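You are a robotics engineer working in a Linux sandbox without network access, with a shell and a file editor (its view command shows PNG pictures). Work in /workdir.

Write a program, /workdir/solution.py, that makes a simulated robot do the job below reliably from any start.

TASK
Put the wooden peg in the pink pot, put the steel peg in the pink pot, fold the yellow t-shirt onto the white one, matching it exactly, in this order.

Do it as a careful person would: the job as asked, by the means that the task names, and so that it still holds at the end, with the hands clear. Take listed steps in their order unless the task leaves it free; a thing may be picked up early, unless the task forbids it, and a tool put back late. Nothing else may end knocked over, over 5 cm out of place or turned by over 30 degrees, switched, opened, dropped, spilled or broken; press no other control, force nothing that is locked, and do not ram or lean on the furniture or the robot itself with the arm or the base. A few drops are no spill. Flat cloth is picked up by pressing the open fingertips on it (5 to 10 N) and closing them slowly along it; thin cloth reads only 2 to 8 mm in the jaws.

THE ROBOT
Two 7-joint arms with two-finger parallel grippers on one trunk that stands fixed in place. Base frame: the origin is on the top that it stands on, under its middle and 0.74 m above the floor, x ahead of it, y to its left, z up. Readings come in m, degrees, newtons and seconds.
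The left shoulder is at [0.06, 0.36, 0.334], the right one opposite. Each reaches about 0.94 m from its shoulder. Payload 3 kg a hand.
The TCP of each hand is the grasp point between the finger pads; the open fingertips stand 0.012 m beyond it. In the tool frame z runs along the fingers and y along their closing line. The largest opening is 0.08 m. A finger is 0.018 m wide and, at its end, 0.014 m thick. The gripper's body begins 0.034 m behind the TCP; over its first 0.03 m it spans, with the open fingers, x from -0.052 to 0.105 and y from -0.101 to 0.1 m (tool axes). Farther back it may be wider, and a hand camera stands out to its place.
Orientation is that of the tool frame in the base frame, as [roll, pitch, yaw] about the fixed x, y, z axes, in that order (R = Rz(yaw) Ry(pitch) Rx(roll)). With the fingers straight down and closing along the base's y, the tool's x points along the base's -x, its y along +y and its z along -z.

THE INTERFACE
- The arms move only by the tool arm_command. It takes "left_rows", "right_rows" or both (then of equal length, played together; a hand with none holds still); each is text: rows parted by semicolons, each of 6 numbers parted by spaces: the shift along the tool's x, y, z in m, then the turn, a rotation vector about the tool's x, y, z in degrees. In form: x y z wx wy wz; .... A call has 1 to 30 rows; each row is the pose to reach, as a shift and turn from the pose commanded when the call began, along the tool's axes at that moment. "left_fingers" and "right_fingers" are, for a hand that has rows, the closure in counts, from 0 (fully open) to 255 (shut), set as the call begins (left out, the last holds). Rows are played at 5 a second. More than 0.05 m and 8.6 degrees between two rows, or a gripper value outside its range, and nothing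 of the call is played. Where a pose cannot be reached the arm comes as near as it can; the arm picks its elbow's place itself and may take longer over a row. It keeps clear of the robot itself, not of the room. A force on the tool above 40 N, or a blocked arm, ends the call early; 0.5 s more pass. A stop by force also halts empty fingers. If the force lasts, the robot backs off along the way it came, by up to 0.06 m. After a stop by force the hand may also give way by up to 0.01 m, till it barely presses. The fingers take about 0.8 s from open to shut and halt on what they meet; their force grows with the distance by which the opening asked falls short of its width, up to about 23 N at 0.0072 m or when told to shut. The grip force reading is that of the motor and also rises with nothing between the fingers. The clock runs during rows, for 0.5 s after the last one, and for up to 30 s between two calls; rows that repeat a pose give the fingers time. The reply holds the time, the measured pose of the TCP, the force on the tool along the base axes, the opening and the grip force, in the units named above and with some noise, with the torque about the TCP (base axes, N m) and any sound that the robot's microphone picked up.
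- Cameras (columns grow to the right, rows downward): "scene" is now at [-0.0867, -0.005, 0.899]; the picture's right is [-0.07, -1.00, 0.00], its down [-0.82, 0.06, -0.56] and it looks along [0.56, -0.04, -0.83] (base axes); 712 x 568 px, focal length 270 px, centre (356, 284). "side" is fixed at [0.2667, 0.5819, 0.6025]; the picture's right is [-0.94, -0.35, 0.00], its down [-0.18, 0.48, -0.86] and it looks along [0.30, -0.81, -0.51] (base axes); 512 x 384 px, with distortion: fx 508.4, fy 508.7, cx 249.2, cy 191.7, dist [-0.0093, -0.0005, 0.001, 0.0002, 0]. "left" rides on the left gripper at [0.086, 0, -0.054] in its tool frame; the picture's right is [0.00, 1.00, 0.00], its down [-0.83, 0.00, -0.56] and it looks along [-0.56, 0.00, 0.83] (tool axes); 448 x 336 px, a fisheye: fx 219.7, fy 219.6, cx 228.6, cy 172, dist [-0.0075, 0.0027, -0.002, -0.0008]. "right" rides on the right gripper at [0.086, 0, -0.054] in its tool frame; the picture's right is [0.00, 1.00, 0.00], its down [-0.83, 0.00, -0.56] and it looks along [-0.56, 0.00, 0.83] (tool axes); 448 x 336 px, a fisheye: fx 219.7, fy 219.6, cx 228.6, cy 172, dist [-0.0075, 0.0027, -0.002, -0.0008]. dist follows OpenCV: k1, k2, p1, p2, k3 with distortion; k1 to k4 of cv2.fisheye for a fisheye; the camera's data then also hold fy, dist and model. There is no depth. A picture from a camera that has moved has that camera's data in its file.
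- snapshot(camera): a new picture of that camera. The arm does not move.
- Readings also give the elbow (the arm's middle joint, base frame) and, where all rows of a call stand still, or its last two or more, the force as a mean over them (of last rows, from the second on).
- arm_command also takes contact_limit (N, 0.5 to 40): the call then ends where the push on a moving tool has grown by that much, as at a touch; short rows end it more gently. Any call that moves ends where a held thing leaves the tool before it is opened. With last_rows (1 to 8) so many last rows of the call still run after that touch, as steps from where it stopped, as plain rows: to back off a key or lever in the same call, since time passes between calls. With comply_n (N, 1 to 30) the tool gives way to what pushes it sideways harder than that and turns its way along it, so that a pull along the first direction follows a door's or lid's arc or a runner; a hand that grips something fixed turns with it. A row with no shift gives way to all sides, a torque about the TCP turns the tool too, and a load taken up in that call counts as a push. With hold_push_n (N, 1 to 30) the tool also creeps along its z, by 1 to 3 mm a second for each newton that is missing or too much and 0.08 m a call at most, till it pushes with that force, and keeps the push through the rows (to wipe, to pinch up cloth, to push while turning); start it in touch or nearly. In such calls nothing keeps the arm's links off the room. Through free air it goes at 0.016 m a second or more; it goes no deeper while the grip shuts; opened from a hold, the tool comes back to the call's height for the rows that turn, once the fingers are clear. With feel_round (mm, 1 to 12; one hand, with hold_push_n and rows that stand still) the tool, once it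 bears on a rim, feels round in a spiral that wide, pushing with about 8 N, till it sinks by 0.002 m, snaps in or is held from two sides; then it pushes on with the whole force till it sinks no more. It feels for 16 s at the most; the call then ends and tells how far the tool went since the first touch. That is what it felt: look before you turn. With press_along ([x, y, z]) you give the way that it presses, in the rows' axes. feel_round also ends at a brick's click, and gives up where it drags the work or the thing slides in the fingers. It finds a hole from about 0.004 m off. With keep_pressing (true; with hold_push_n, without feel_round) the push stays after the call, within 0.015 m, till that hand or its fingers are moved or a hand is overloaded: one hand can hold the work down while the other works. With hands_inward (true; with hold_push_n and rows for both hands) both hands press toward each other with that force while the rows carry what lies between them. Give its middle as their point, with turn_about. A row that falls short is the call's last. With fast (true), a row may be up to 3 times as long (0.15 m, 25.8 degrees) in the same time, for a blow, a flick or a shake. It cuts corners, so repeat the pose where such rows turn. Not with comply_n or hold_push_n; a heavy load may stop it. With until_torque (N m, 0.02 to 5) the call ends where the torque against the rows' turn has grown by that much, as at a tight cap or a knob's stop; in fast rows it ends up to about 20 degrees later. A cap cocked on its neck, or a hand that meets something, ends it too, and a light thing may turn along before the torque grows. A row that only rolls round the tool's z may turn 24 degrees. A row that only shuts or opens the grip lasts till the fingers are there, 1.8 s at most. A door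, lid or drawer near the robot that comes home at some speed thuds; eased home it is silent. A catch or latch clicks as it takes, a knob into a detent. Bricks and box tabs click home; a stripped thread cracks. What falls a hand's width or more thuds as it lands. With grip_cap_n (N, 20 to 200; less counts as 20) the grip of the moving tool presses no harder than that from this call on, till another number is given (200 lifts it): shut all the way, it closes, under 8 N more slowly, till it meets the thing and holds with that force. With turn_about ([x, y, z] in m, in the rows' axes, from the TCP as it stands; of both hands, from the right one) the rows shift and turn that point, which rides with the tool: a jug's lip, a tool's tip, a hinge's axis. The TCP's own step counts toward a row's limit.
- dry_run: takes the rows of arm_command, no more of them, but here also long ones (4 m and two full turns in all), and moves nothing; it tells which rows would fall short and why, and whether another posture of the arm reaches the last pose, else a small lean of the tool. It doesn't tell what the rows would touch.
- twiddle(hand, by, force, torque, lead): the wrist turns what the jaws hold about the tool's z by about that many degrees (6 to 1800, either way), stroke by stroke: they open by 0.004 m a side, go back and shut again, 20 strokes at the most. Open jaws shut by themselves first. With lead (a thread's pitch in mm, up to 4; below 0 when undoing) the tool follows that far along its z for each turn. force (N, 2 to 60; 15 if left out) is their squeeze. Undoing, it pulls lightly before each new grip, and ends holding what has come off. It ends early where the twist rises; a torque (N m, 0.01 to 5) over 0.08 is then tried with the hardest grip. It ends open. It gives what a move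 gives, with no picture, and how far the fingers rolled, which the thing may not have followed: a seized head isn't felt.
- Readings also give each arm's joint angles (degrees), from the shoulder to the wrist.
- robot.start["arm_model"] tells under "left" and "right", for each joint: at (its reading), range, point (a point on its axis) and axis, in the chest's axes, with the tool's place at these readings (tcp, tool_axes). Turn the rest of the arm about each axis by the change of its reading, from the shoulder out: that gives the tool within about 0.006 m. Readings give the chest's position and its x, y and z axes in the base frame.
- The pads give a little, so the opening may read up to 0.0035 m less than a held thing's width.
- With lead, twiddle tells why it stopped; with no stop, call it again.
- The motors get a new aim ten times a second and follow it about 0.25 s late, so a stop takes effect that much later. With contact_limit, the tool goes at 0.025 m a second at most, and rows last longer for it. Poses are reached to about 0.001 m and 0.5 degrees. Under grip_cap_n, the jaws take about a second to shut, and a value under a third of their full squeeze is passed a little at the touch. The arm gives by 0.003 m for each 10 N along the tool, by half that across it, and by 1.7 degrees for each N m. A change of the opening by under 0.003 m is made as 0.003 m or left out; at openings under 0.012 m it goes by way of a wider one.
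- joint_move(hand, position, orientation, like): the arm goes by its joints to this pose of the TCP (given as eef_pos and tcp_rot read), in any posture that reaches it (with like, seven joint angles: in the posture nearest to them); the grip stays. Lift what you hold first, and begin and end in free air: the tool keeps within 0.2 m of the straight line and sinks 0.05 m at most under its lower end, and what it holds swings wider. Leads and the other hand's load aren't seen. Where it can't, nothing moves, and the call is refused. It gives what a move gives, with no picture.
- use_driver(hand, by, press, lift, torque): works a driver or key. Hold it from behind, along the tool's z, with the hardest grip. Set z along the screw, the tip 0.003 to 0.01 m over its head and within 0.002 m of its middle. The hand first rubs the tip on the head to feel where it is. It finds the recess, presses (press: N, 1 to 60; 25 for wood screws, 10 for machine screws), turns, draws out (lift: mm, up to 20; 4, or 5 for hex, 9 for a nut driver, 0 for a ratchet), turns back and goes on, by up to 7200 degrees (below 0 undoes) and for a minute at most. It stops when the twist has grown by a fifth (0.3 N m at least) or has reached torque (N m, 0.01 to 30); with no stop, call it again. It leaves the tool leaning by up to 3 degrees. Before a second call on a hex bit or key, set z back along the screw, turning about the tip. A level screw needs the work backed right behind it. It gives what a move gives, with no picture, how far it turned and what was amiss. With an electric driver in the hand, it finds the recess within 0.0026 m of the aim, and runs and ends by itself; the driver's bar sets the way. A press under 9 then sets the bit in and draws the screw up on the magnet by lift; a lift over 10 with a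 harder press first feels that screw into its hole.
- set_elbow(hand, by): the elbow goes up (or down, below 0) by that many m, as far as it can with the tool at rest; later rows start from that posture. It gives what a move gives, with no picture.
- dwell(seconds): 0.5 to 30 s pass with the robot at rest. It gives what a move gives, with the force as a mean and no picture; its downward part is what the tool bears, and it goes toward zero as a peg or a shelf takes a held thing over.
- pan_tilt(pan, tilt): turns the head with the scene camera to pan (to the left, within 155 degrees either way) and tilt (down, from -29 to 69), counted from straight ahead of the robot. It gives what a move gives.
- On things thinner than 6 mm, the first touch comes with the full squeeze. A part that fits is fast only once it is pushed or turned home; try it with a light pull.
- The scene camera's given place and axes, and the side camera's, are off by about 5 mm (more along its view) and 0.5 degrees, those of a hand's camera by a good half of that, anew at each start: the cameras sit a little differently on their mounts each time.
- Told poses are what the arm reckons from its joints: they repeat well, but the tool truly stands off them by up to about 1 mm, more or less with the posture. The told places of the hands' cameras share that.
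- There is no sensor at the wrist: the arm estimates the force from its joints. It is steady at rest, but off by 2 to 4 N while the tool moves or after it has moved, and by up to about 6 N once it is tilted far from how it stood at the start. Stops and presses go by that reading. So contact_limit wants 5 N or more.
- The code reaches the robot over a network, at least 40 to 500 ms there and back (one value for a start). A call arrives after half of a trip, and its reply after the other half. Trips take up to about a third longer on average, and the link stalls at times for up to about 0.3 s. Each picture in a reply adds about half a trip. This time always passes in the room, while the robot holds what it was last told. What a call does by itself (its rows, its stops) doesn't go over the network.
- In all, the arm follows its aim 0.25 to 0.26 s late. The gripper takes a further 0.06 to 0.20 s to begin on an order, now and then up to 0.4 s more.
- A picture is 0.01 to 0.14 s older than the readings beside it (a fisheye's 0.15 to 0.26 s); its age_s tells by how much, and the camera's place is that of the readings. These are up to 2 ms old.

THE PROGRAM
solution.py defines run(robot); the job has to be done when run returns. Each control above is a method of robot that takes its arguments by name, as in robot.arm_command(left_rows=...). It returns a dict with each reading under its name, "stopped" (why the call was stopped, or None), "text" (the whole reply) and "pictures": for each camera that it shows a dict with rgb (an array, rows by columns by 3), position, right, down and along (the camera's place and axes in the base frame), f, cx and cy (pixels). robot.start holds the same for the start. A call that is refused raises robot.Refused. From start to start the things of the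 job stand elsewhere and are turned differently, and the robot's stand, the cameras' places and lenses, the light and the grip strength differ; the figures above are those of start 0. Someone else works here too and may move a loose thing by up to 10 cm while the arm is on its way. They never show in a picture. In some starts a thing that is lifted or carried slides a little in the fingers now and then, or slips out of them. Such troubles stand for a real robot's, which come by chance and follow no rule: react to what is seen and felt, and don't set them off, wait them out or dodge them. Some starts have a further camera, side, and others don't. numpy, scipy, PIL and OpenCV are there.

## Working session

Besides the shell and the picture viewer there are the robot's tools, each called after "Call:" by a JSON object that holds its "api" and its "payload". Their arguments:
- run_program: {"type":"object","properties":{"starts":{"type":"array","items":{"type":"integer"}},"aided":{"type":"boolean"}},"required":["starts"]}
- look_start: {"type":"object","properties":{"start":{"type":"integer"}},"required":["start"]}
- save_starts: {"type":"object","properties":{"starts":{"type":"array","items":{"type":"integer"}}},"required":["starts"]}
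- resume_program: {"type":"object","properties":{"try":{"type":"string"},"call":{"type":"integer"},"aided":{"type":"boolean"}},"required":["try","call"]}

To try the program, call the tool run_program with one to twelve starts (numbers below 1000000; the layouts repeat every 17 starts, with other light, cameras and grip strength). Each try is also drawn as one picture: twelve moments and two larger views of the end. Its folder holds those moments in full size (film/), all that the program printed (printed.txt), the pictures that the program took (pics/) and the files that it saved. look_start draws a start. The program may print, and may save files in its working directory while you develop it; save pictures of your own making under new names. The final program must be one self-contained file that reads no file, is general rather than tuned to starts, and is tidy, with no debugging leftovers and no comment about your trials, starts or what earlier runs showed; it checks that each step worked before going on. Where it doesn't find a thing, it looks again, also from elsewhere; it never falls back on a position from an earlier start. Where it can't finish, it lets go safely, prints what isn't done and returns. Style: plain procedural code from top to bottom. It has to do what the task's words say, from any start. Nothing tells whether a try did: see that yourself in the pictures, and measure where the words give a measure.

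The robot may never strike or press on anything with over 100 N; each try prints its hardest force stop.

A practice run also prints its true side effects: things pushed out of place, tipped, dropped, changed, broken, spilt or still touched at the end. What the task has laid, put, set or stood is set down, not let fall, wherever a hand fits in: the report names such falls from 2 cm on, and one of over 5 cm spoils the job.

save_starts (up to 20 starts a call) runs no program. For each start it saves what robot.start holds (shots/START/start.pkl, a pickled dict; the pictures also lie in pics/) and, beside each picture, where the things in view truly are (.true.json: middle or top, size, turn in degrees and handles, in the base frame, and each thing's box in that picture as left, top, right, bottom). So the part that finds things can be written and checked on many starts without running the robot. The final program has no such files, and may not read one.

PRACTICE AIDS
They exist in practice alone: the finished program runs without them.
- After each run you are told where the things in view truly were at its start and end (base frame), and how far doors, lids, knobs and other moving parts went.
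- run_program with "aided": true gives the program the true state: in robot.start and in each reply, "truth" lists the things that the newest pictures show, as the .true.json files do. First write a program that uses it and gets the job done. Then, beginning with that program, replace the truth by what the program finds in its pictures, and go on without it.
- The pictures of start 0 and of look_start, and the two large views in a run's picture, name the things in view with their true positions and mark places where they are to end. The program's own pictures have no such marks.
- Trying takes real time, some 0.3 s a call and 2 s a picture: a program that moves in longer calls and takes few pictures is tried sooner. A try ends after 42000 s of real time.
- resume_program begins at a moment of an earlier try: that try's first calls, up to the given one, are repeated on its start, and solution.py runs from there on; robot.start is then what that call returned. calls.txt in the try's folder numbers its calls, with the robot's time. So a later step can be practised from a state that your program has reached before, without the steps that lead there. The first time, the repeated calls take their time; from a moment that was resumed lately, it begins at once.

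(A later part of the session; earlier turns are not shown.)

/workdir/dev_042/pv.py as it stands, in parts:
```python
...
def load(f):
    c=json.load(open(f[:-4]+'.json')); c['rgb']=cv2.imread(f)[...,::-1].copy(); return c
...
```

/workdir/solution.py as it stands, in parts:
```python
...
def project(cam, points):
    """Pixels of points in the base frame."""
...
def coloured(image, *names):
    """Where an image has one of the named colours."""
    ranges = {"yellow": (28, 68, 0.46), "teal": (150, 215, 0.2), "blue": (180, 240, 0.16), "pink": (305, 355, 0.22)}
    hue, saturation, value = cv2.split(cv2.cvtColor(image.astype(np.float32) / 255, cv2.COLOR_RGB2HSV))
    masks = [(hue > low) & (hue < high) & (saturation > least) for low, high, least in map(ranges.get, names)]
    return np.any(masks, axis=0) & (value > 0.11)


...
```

```bash
cd /workdir; ls runs/042_start314 runs/042_start314/pics runs/042_start314/film; cat runs/042_start314/printed.txt; cat dev/pv.py | head -60; cat dev/t33.py
```

```text
runs/042_start314:
calls.txt
film
film.png
pics
printed.txt
solution.py

runs/042_start314/film:
00_0s.png
01_19s.png
02_39s.png
03_65s.png
04_84s.png
05_104s.png
06_121s.png
07_146s.png
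08_175s.png
09_226s.png
10_269s.png
11_303s.png

runs/042_start314/pics:
000_left.json
000_left.png
000_right.json
000_right.png
000_scene.json
000_scene.png
000_side.json
000_side.png
002_left.json
002_left.png
003_right.json
003_right.png
006_right.json
006_right.png
009_right.json
009_right.png
011_right.json
011_right.png
019_right.json
019_right.png
026_right.json
026_right.png
029_right.json
029_right.png
031_right.json
031_right.png
039_right.json
039_right.png
046_right.json
046_right.png
049_left.json
049_left.png
066_left.json
066_left.png
075_scene.json
075_scene.png
080_left.json
080_left.png
091_left.json
091_left.png
101_left.json
101_left.png
115_left.json
115_left.png
118_right.json
118_right.png
138_right.json
138_right.png
142_left.json
142_left.png
157_left.json
157_left.png
167_left.json
167_left.png
Done.
"""Top views of the last N left-hand pictures of runs: pv.py OUT N COLS RUN..."""
import sys,glob,json,os; sys.path[:0]=['/workdir','/workdir/dev']
os.chdir('/workdir')
from solution import *
from mont import mont
def load(f):
    c=json.load(open(f[:-4]+'.json')); c['rgb']=cv2.imread(f)[...,::-1].copy(); return c
def tv(f,w=None,z=None,size=400):
    c=load(f); p=np.array(c['position']); w=w or (0.3 if p[2]>0.45 else 0.2); z=z if z is not None else 0.05 if p[1]>0.2 and p[2]<0.45 else 0.005
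    g=np.linspace(w,-w,size); P3=np.dstack([*np.meshgrid(p[0]+g,p[1]+g,indexing='ij'),np.full((size,size),z)])
    u,v=cv2.split(project(c,P3).astype(np.float32)); im=cv2.remap(c['rgb'],u,v,cv2.INTER_CUBIC)[...,::-1].copy()
    cv2.putText(im,'%s %s (%.2f %.2f)'%(f.split('start')[1].split('/')[0],os.path.basename(f)[:3],p[0],p[1]),(4,18),0,0.6,(0,0,255),2); return im
if __name__=='__main__':
    N,C=int(sys.argv[2]),int(sys.argv[3]); ims=[]
    for r in sys.argv[4:]: ims+=[tv(f) for f in sorted(glob.glob(f'runs/{r}/pics/*_left.png'))[-N:]]
    mont(ims,sys.argv[1],C,min(400,1800//C))
"""The shirt on the pile in the pile's frame, with the turn of its star."""
import sys,glob,os,re; sys.path[:0]=['/workdir','/workdir/dev']
import numpy as np
from pv import *
import solution as M
M.say=lambda *a:None
def measure(r):
    fs=[f for f in sorted(glob.glob(f'{r}/pics/*_left.png')) if not os.path.basename(f).startswith('000')]
    cams=[load(f) for f in fs[:1]+fs[-9:]]; r2=load(sorted(glob.glob(f'{r}/pics/*_right.png'))[1])
    S['near']=within(np.array([0.35,0.1]),0.62); sh=find_shirt(cams[0]) or find_shirt(r2)
    if not sh: return None
    S['table']=find_table([cams[0],r2],sh); S['near']=morph(S['table'],cv2.MORPH_DILATE,0.03)
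    pile=None
    for c in cams[1:]:
        if not 0.38<c['position'][2]<0.46: continue
        s=find_shirt(c,0.05); here=s is not None and distance(s['middle'],c['position'])<0.08
        if not here: pile=find_pile(c) or pile
        elif s['print']>0.0005 and pile and distance(s['middle'],pile['middle'])<0.05:
            res=0.0005; a,b=np.meshgrid(np.arange(-0.15,0.15,res),np.arange(-0.13,0.13,res),indexing='ij')
            P3=np.dstack([placed(np.dstack([a,b]),pile['middle'],pile['angle']),np.full(a.shape,0.055)])
            u,v=cv2.split(project(c,P3).astype(np.float32)); im=cv2.remap(c['rgb'].astype(np.float32),u,v,cv2.INTER_LINEAR)
            t=cv2.morphologyEx(coloured(im,'teal').astype(np.uint8),cv2.MORPH_OPEN,np.ones((5,5)))>0; t&=(np.abs(a-0.03)<0.06)&(np.abs(b)<0.07)
            z=(a[t]-a[t].mean())+1j*(b[t]-b[t].mean()); ang=np.degrees(np.angle(-(z**5).sum()))/5
            w=''
            if os.path.exists(r+'/log.txt'):
                L=open(r+'/log.txt').read().split('misfit')[0].split('\n'); l=[l for l in L if '[carried]' in l][-2]; w=' '.join(re.findall(r'w(\d\.\d+)',l))
            im=im[...,::-1].astype(np.uint8).copy(); cv2.rectangle(im,(260-189,300-229),(260+189,300+229),(255,0,0),1); cv2.line(im,(260,0),(260,600),(255,0,0),1)
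            cv2.putText(im,'%s %+.0f %s'%(r[-3:],ang,w),(4,24),0,0.9,(0,0,255),2)
            return cv2.resize(im,(260,300),interpolation=cv2.INTER_AREA),'%s star %+.1f t %+.3f area %.4f %s'%(r[-12:],ang,b[t].mean(),t.sum()*res**2,w)
if __name__=='__main__':
    from multiprocessing import Pool
    cv2.setNumThreads(1)
    R=[x for x in Pool(2).map(measure,sys.argv[1:]) if x]
    for x in R: print(x[1])
    ims=[x[0] for x in R]; n=min(7,len(ims)); ims+=[0*ims[0]]*(-len(ims)%n)
    cv2.imwrite('v/m.png',np.vstack([np.hstack(ims[i:i+n]) for i in range(0,len(ims),n)]))
```

```bash
cd /workdir; cmp runs/042_start314/solution.py solution.py && echo same
cat > /tmp/m314.py <<'E'
import sys; sys.path[:0]=['/workdir','/workdir/dev']
from pv import *
r='runs/042_start314/pics/'
ims=[]
for n in ['138_right','157_left','167_left']:
    c=load(r+n+'.png'); print(n,np.round(c['position'],3))
mid=np.array([0.549,0.531]); ang=5.0
c=load(r+'167_left.png')
res=0.0005; a,b=np.meshgrid(np.arange(-0.17,0.17,res),np.arange(-0.15,0.15,res),indexing='ij')
t=np.radians(ang); R=np.array([[np.cos(t),-np.sin(t)],[np.sin(t),np.cos(t)]])
for z in (0.045,0.05,0.055):
    P3=np.dstack([np.dstack([a,b])@R.T+mid,np.full(a.shape,z)])
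    u,v=cv2.split(project(c,P3).astype(np.float32)); im=cv2.remap(c['rgb'].astype(np.float32),u,v,cv2.INTER_LINEAR)
    y=cv2.morphologyEx(coloured(im,'yellow').astype(np.uint8),cv2.MORPH_OPEN,np.ones((3,3)))>0
    n,lab,st,_=cv2.connectedComponentsWithStats(y.astype(np.uint8)); y=lab==1+st[1:,4].argmax()
    print('z %.3f s %.3f %.3f (%.3f) t %.3f %.3f (%.3f)'%(z,a[y].min(),a[y].max(),np.ptp(a[y]),b[y].min(),b[y].max(),np.ptp(b[y])))
    if z==0.05:
        o=im[...,::-1].astype(np.uint8).copy(); cv2.rectangle(o,(300-189,340-229),(300+189,340+229),(255,0,0),1); cv2.imwrite('v/m314.png',o)
E
python3 /tmp/m314.py
```

```text
same
138_right [0.566 0.198 0.42 ]
157_left [0.576 0.208 0.42 ]
167_left [0.548 0.527 0.42 ]
z 0.045 s -0.119 0.122 (0.241) t -0.103 0.091 (0.194)
z 0.050 s -0.118 0.120 (0.238) t -0.102 0.090 (0.192)
z 0.055 s -0.116 0.119 (0.235) t -0.101 0.088 (0.189)
```

View /workdir/runs/042_start314/film.png

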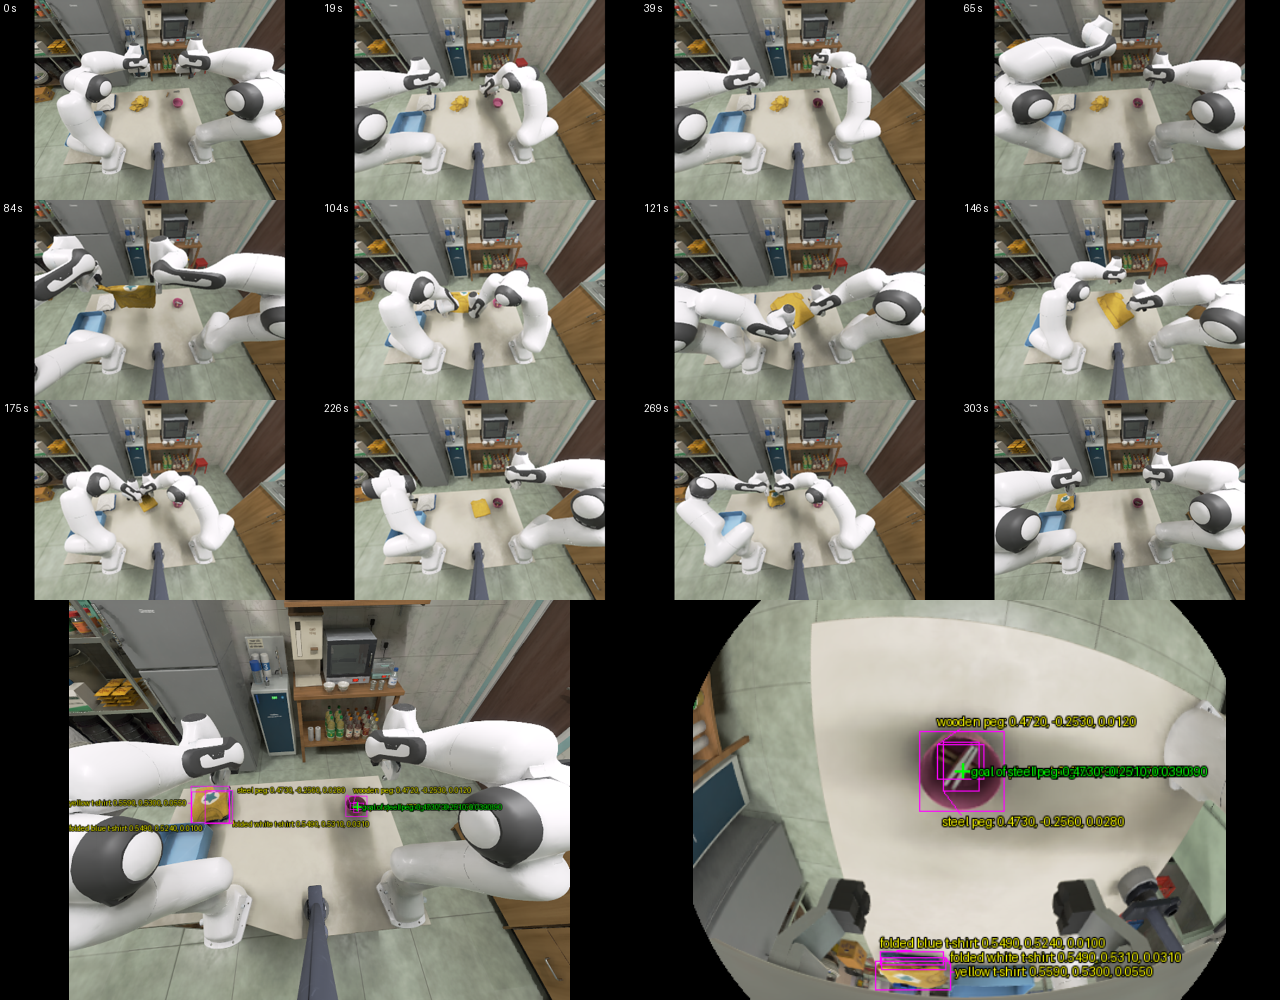

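Call:
{"api": "run_program", "payload": {"starts": [318,319,320,338,322], "aided": false}}

```text
start 318: the program ran to its end; ended at 323 s after 144 calls; force stops 1, the hardest at 47 N; side effects: none; picture: runs/043_start318/film.png
truly, at the start (base frame, m): wooden peg middle [0.608, -0.166, 0.008], turned 148.0 degrees; pink pot middle [0.485, -0.224, 0.025], turned 111.0 degrees; steel peg middle [0.617, -0.29, 0.008], turned 46.0 degrees; yellow t-shirt middle [0.523, 0.179, 0.032], its own corners (two of the hem, then the upper outer ends) [[0.444, 0.175, 0.001], [0.516, 0.183, 0.001], [0.572, 0.081, 0.001], [0.468, 0.256, 0.001]], the middle of its top edge [0.607, 0.157, 0.005], 20% lying open; folded white t-shirt middle [0.549, 0.545, 0.031], turned 91.0 degrees; folded blue t-shirt middle [0.55, 0.542, 0.01], turned 89.0 degrees
truly, at the end (base frame, m): wooden peg middle [0.486, -0.224, 0.012], turned 149.0 degrees; pink pot middle [0.485, -0.224, 0.025], turned 111.0 degrees; steel peg middle [0.486, -0.224, 0.028], turned 59.0 degrees; yellow t-shirt middle [0.564, 0.552, 0.055], its own corners (two of the hem, then the upper outer ends) [[0.499, 0.501, 0.064], [0.469, 0.594, 0.05], [0.535, 0.632, 0.051], [0.534, 0.487, 0.053]], the middle of its top edge [0.444, 0.557, 0.043], 28% lying open; folded white t-shirt middle [0.549, 0.553, 0.031], turned 91.0 degrees; folded blue t-shirt middle [0.55, 0.549, 0.01], turned 90.0 degrees; blue washing trug middle [0.242, 0.581, 0.043], turned -10.0 degrees
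Done.

start 319: the program ran to its end; ended at 349 s after 144 calls; force stops 0; side effects: none; picture: runs/043_start319/film.png
truly, at the start (base frame, m): wooden peg middle [0.607, -0.152, 0.008], turned 179.0 degrees; pink pot middle [0.476, -0.206, 0.025], turned 101.0 degrees; steel peg middle [0.65, -0.306, 0.008], turned 108.0 degrees; yellow t-shirt middle [0.523, 0.179, 0.032], its own corners (two of the hem, then the upper outer ends) [[0.444, 0.175, 0.001], [0.516, 0.183, 0.001], [0.572, 0.081, 0.001], [0.468, 0.256, 0.001]], the middle of its top edge [0.607, 0.157, 0.005], 20% lying open
truly, at the end (base frame, m): wooden peg middle [0.474, -0.209, 0.012], turned 179.0 degrees; pink pot middle [0.476, -0.206, 0.025], turned 101.0 degrees; steel peg middle [0.475, -0.213, 0.028], turned -91.0 degrees; yellow t-shirt middle [0.569, 0.559, 0.055], its own corners (two of the hem, then the upper outer ends) [[0.479, 0.501, 0.052], [0.473, 0.588, 0.058], [0.525, 0.647, 0.063], [0.539, 0.507, 0.056]], the middle of its top edge [0.456, 0.538, 0.043], 27% lying open; folded white t-shirt middle [0.55, 0.566, 0.031], turned 94.0 degrees; folded blue t-shirt middle [0.549, 0.559, 0.01], turned 93.0 degrees; blue washing trug middle [0.241, 0.579, 0.043], turned 0.0 degrees
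Done.

start 320: the program ran to its end; ended at 329 s after 135 calls; force stops 0; side effects: none; picture: runs/043_start320/film.png
truly, at the start (base frame, m): wooden peg middle [0.645, -0.158, 0.008], turned -138.0 degrees; pink pot middle [0.521, -0.227, 0.025], turned -119.0 degrees; steel peg middle [0.647, -0.284, 0.008], turned 120.0 degrees; yellow t-shirt middle [0.517, 0.161, 0.032], its own corners (two of the hem, then the upper outer ends) [[0.596, 0.165, 0.001], [0.524, 0.157, 0.001], [0.468, 0.259, 0.001], [0.572, 0.084, 0.001]], the middle of its top edge [0.433, 0.183, 0.005], 20% lying open; folded white t-shirt middle [0.552, 0.493, 0.031], turned 95.0 degrees; folded blue t-shirt middle [0.551, 0.487, 0.01], turned 93.0 degrees
truly, at the end (base frame, m): wooden peg middle [0.522, -0.227, 0.012], turned -137.0 degrees; pink pot middle [0.521, -0.227, 0.025], turned -119.0 degrees; steel peg middle [0.522, -0.227, 0.028], turned 131.0 degrees; yellow t-shirt middle [0.556, 0.503, 0.055], its own corners (two of the hem, then the upper outer ends) [[0.481, 0.444, 0.046], [0.481, 0.56, 0.046], [0.503, 0.55, 0.055], [0.509, 0.449, 0.053]], the middle of its top edge [0.429, 0.507, 0.038], 29% lying open; folded white t-shirt middle [0.548, 0.498, 0.031], turned 94.0 degrees; folded blue t-shirt middle [0.547, 0.493, 0.01], turned 93.0 degrees
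Done.

start 338: the program ran to its end; ended at 365 s after 149 calls; force stops 0; side effects: none; picture: runs/043_start338/film.png
truly, at the start (base frame, m): wooden peg middle [0.219, -0.171, 0.008], turned 38.0 degrees; pink pot middle [0.083, -0.096, 0.025], turned 38.0 degrees; steel peg middle [0.151, -0.259, 0.008], turned 45.0 degrees; yellow t-shirt middle [0.338, 0.102, 0.032], its own corners (two of the hem, then the upper outer ends) [[0.397, 0.049, 0.001], [0.34, 0.094, 0.001], [0.372, 0.206, 0.001], [0.322, 0.009, 0.001]], the middle of its top edge [0.294, 0.177, 0.005], 20% lying open
truly, at the end (base frame, m): wooden peg middle [0.084, -0.095, 0.012], turned -23.0 degrees; pink pot middle [0.083, -0.096, 0.025], turned 38.0 degrees; steel peg middle [0.088, -0.097, 0.028], turned -23.0 degrees; yellow t-shirt middle [0.643, 0.35, 0.055], its own corners (two of the hem, then the upper outer ends) [[0.559, 0.394, 0.051], [0.599, 0.444, 0.049], [0.653, 0.414, 0.052], [0.582, 0.339, 0.057]], the middle of its top edge [0.562, 0.424, 0.043], 28% lying open; folded white t-shirt middle [0.639, 0.351, 0.031], turned 44.0 degrees; folded blue t-shirt middle [0.639, 0.349, 0.01], turned 43.0 degrees; blue washing trug middle [0.457, 0.617, 0.043], turned -45.0 degrees
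Done.

start 322: the program ran to its end; ended at 355 s after 145 calls; force stops 0; side effects: none; picture: runs/043_start322/film.png
truly, at the start (base frame, m): wooden peg middle [0.647, -0.14, 0.008], turned 118.0 degrees; pink pot middle [0.492, -0.207, 0.025], turned 122.0 degrees; steel peg middle [0.629, -0.244, 0.008], turned 25.0 degrees; yellow t-shirt middle [0.523, 0.179, 0.032], its own corners (two of the hem, then the upper outer ends) [[0.444, 0.175, 0.001], [0.516, 0.183, 0.001], [0.572, 0.081, 0.001], [0.468, 0.256, 0.001]], the middle of its top edge [0.607, 0.157, 0.005], 20% lying open
truly, at the end (base frame, m): wooden peg middle [0.492, -0.205, 0.012], turned 119.0 degrees; pink pot middle [0.492, -0.207, 0.025], turned 122.0 degrees; steel peg middle [0.494, -0.205, 0.028], turned 31.0 degrees; yellow t-shirt middle [0.574, 0.545, 0.055], its own corners (two of the hem, then the upper outer ends) [[0.476, 0.493, 0.067], [0.474, 0.599, 0.055], [0.545, 0.619, 0.053], [0.545, 0.477, 0.053]], the middle of its top edge [0.455, 0.538, 0.05], 28% lying open; folded white t-shirt middle [0.556, 0.546, 0.031], turned 89.0 degrees; folded blue t-shirt middle [0.557, 0.543, 0.01], turned 89.0 degrees
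Done.
```

```bash
cd /workdir; cmp solution.py dev/final_042.py && echo same; T24=$(ls t24.py dev/t24.py 2>/dev/null | head -1); python3 $T24 runs/043_start318 runs/043_start319 runs/043_start320 runs/043_start338 runs/043_start322; python3 dev/t33.py runs/043_start318 runs/043_start319 runs/043_start320 runs/043_start338 runs/043_start322; python3 dev/pv.py v/last043.png 2 4 043_start318 043_start319 043_start320 043_start338 043_start322
python3 - <<'E'
import numpy as np
D={318:((0.549,0.553),91,(0.444,0.557),(0.564,0.552)),319:((0.55,0.566),94,(0.456,0.538),(0.569,0.559)),320:((0.548,0.498),94,(0.429,0.507),(0.556,0.503)),338:((0.639,0.351),44,(0.562,0.424),(0.643,0.35)),322:((0.556,0.546),89,(0.455,0.538),(0.574,0.545))}
for k,(m,a,n,y) in D.items():
    t=np.radians(a-90); u=np.array([np.cos(t),np.sin(t)]); v=np.array([-u[1],u[0]])
    d=np.subtract(n,m); e=np.subtract(y,m)
    print(k,'neck s %.3f t %.3f  middle s %.3f t %.3f'%(d@u,d@v,e@u,e@v))
E
```

```text
same
043_start318 [0.204 0.183] s -0.110 0.119 (0.229) t -0.102 0.094 (0.197) widths 0.188 0.191 0.182 print 0.036 -0.005
043_start319 [0.205 0.181] s -0.108 0.121 (0.229) t -0.112 0.097 (0.209) widths 0.192 0.199 0.180 print 0.047 -0.018
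043_start320 [0.214 0.167] s -0.127 0.117 (0.245) t -0.097 0.101 (0.198) widths 0.193 0.187 0.165 print 0.014 0.008
043_start338 [0.205 0.178] s -0.109 0.117 (0.227) t -0.113 0.089 (0.202) widths 0.195 0.188 0.180 print 0.036 -0.012
                           s -0.117 0.110 (0.227) t -0.094 0.094 (0.188) widths 0.186 0.186 0.182 print 0.028 -0.002
043_start322 [0.208 0.175] s -0.113 0.128 (0.242) t -0.106 0.096 (0.202) widths 0.197 0.188 0.182 print 0.046 -0.006
043_start318 star -1.6 t -0.005 area 0.0021 
043_start319 star +4.3 t -0.018 area 0.0019 
043_start320 star -3.4 t +0.007 area 0.0025 
043_start338 star +6.6 t -0.012 area 0.0019 
043_start322 star +2.5 t -0.006 area 0.0023 
318 neck s -0.105 t 0.006  middle s 0.015 t -0.001
319 neck s -0.096 t -0.021  middle s 0.018 t -0.008
320 neck s -0.118 t 0.017  middle s 0.008 t 0.004
338 neck s -0.106 t -0.005  middle s 0.003 t 0.002
322 neck s -0.101 t -0.010  middle s 0.018 t -0.001
```

View /workdir/v/m.png

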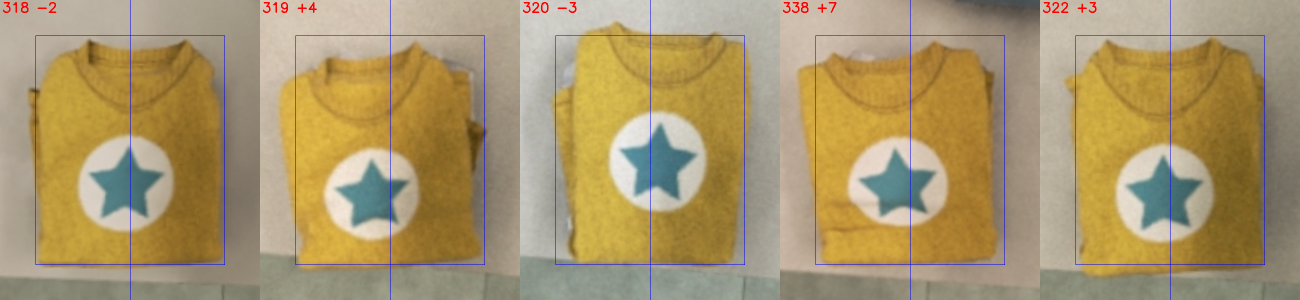

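View /workdir/v/last043.png

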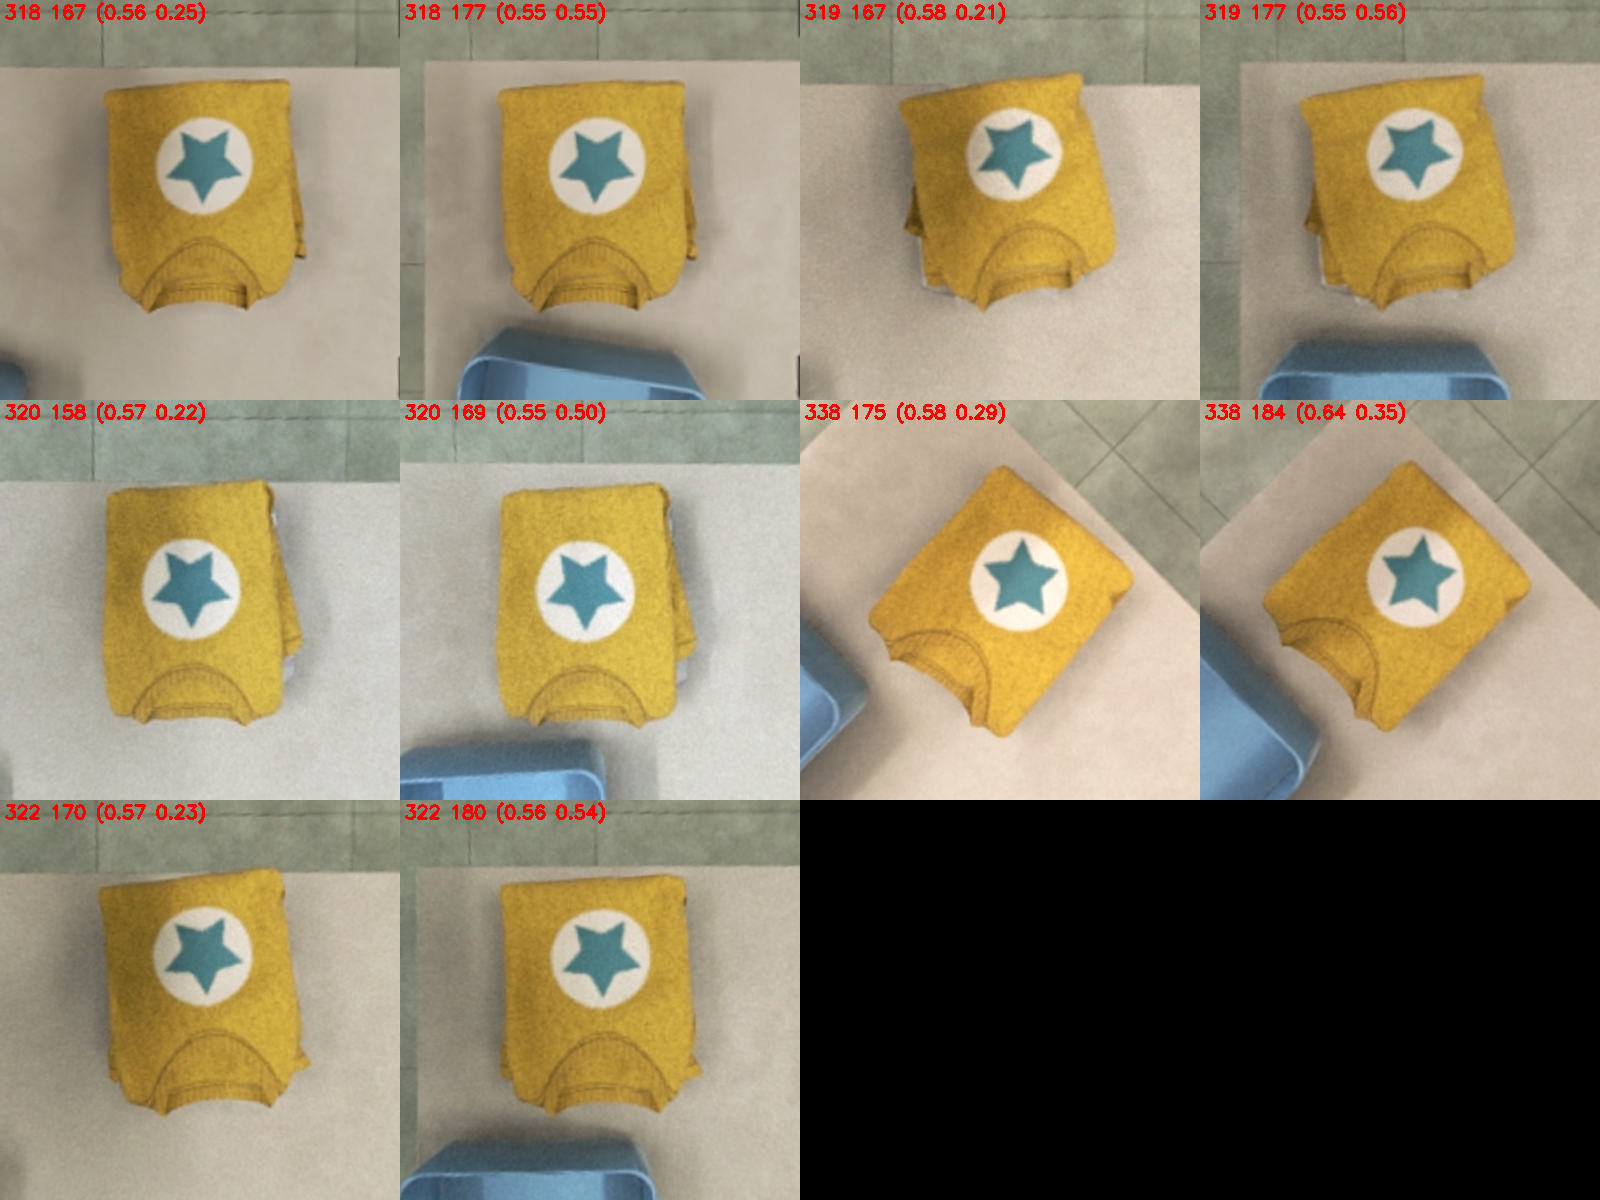

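```bash
cd /workdir; tail -48 runs/043_start338/calls.txt | cut -c1-170; ls runs/043_start338/pics | grep png | tail -12; grep -n "^def " solution.py | tail -40
```

```text
102 241.9 s joint_move
103 243.3 s joint_move
104 246.3 s arm_command
105 248.0 s arm_command
106 250.3 s arm_command
107 253.5 s arm_command
108 256.9 s arm_command
109 261.5 s arm_command
110 262.9 s arm_command
111 264.1 s arm_command
112 266.9 s arm_command
113 268.8 s arm_command
114 274.0 s arm_command
115 274.3 s snapshot
116 277.5 s arm_command
117 277.9 s snapshot
118 281.3 s arm_command
119 284.3 s arm_command
120 285.9 s arm_command
121 292.4 s arm_command
122 296.4 s arm_command
123 298.6 s arm_command
124 301.2 s arm_command
125 305.2 s arm_command
126 308.1 s arm_command
127 311.6 s joint_move
128 311.9 s snapshot
129 316.3 s arm_command
130 317.9 s joint_move
131 322.3 s arm_command
132 324.5 s arm_command
133 329.3 s arm_command
134 334.1 s arm_command
135 335.5 s arm_command
136 338.3 s arm_command
137 342.1 s arm_command
138 344.3 s arm_command
139 348.3 s joint_move
140 348.6 s snapshot
141 349.9 s arm_command
142 351.9 s arm_command
143 353.3 s arm_command
144 354.5 s arm_command
145 357.0 s arm_command
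146 359.5 s arm_command
147 361.6 s arm_command
148 361.9 s snapshot
149 364.5 s arm_command
076_left.png
086_scene.png
092_left.png
104_left.png
114_left.png
126_left.png
128_left.png
146_left.png
148_left.png
161_left.png
175_left.png
184_left.png
650:def turning_place():
657:def folding_place():
666:def stacking_place(pile, side):
681:def resting_place(fold, angle):
688:def assign(a, b, closing):
693:def best_hand(*places):
699:def has_peg(hand):
703:def free_yaw(hand, place, yaws):
709:def grasp_peg(hand, kind, peg):
737:def set_in_pot(hand, grip, below):
766:def lay_back(hand, grip):
773:def put_peg(hand, kind, cams, below):
797:def choose_peg_hand(cams):
807:def see_shirt(place, height=0.57, z=0.005):
812:def press_change(hand):
819:def pinch(edges, into, yaws, opening=0.038, bite=0.022, floor=0.0, scoop=True):
846:def holding(hands):
850:def let_go(hands, wipe=(0, 0), opening=0.04):
858:def carry(legs, speed=0.22):
864:def put_down():
878:def shake(toward):
884:def spread(points):
912:def print_in_sight():
921:def hang_out(hem, faces_right):
949:def lay_flat():
978:def fold_over(edges, goals, toward, end_z, **grip):
1000:def fold_sides(shirt, origin, angle, length):
1023:def fold_half(strip, origin, angle):
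1035:def see_packet(place, angle, floor=0.0):
1043:def fold_shirt():
1059:def take_fold(packet, bite, floor=0.0):
1069:def has_all_layers():
1074:def draw_back(packet):
1090:def push_pile(pile, goal, tilt):
1111:def see_pile(place, about=None):
1115:def lay_on(pile, packet):
1128:def matches(packet, pile):
1135:def stack(packet):
1164:def return_pile(pile, packet):
1182:def run(robot):
```

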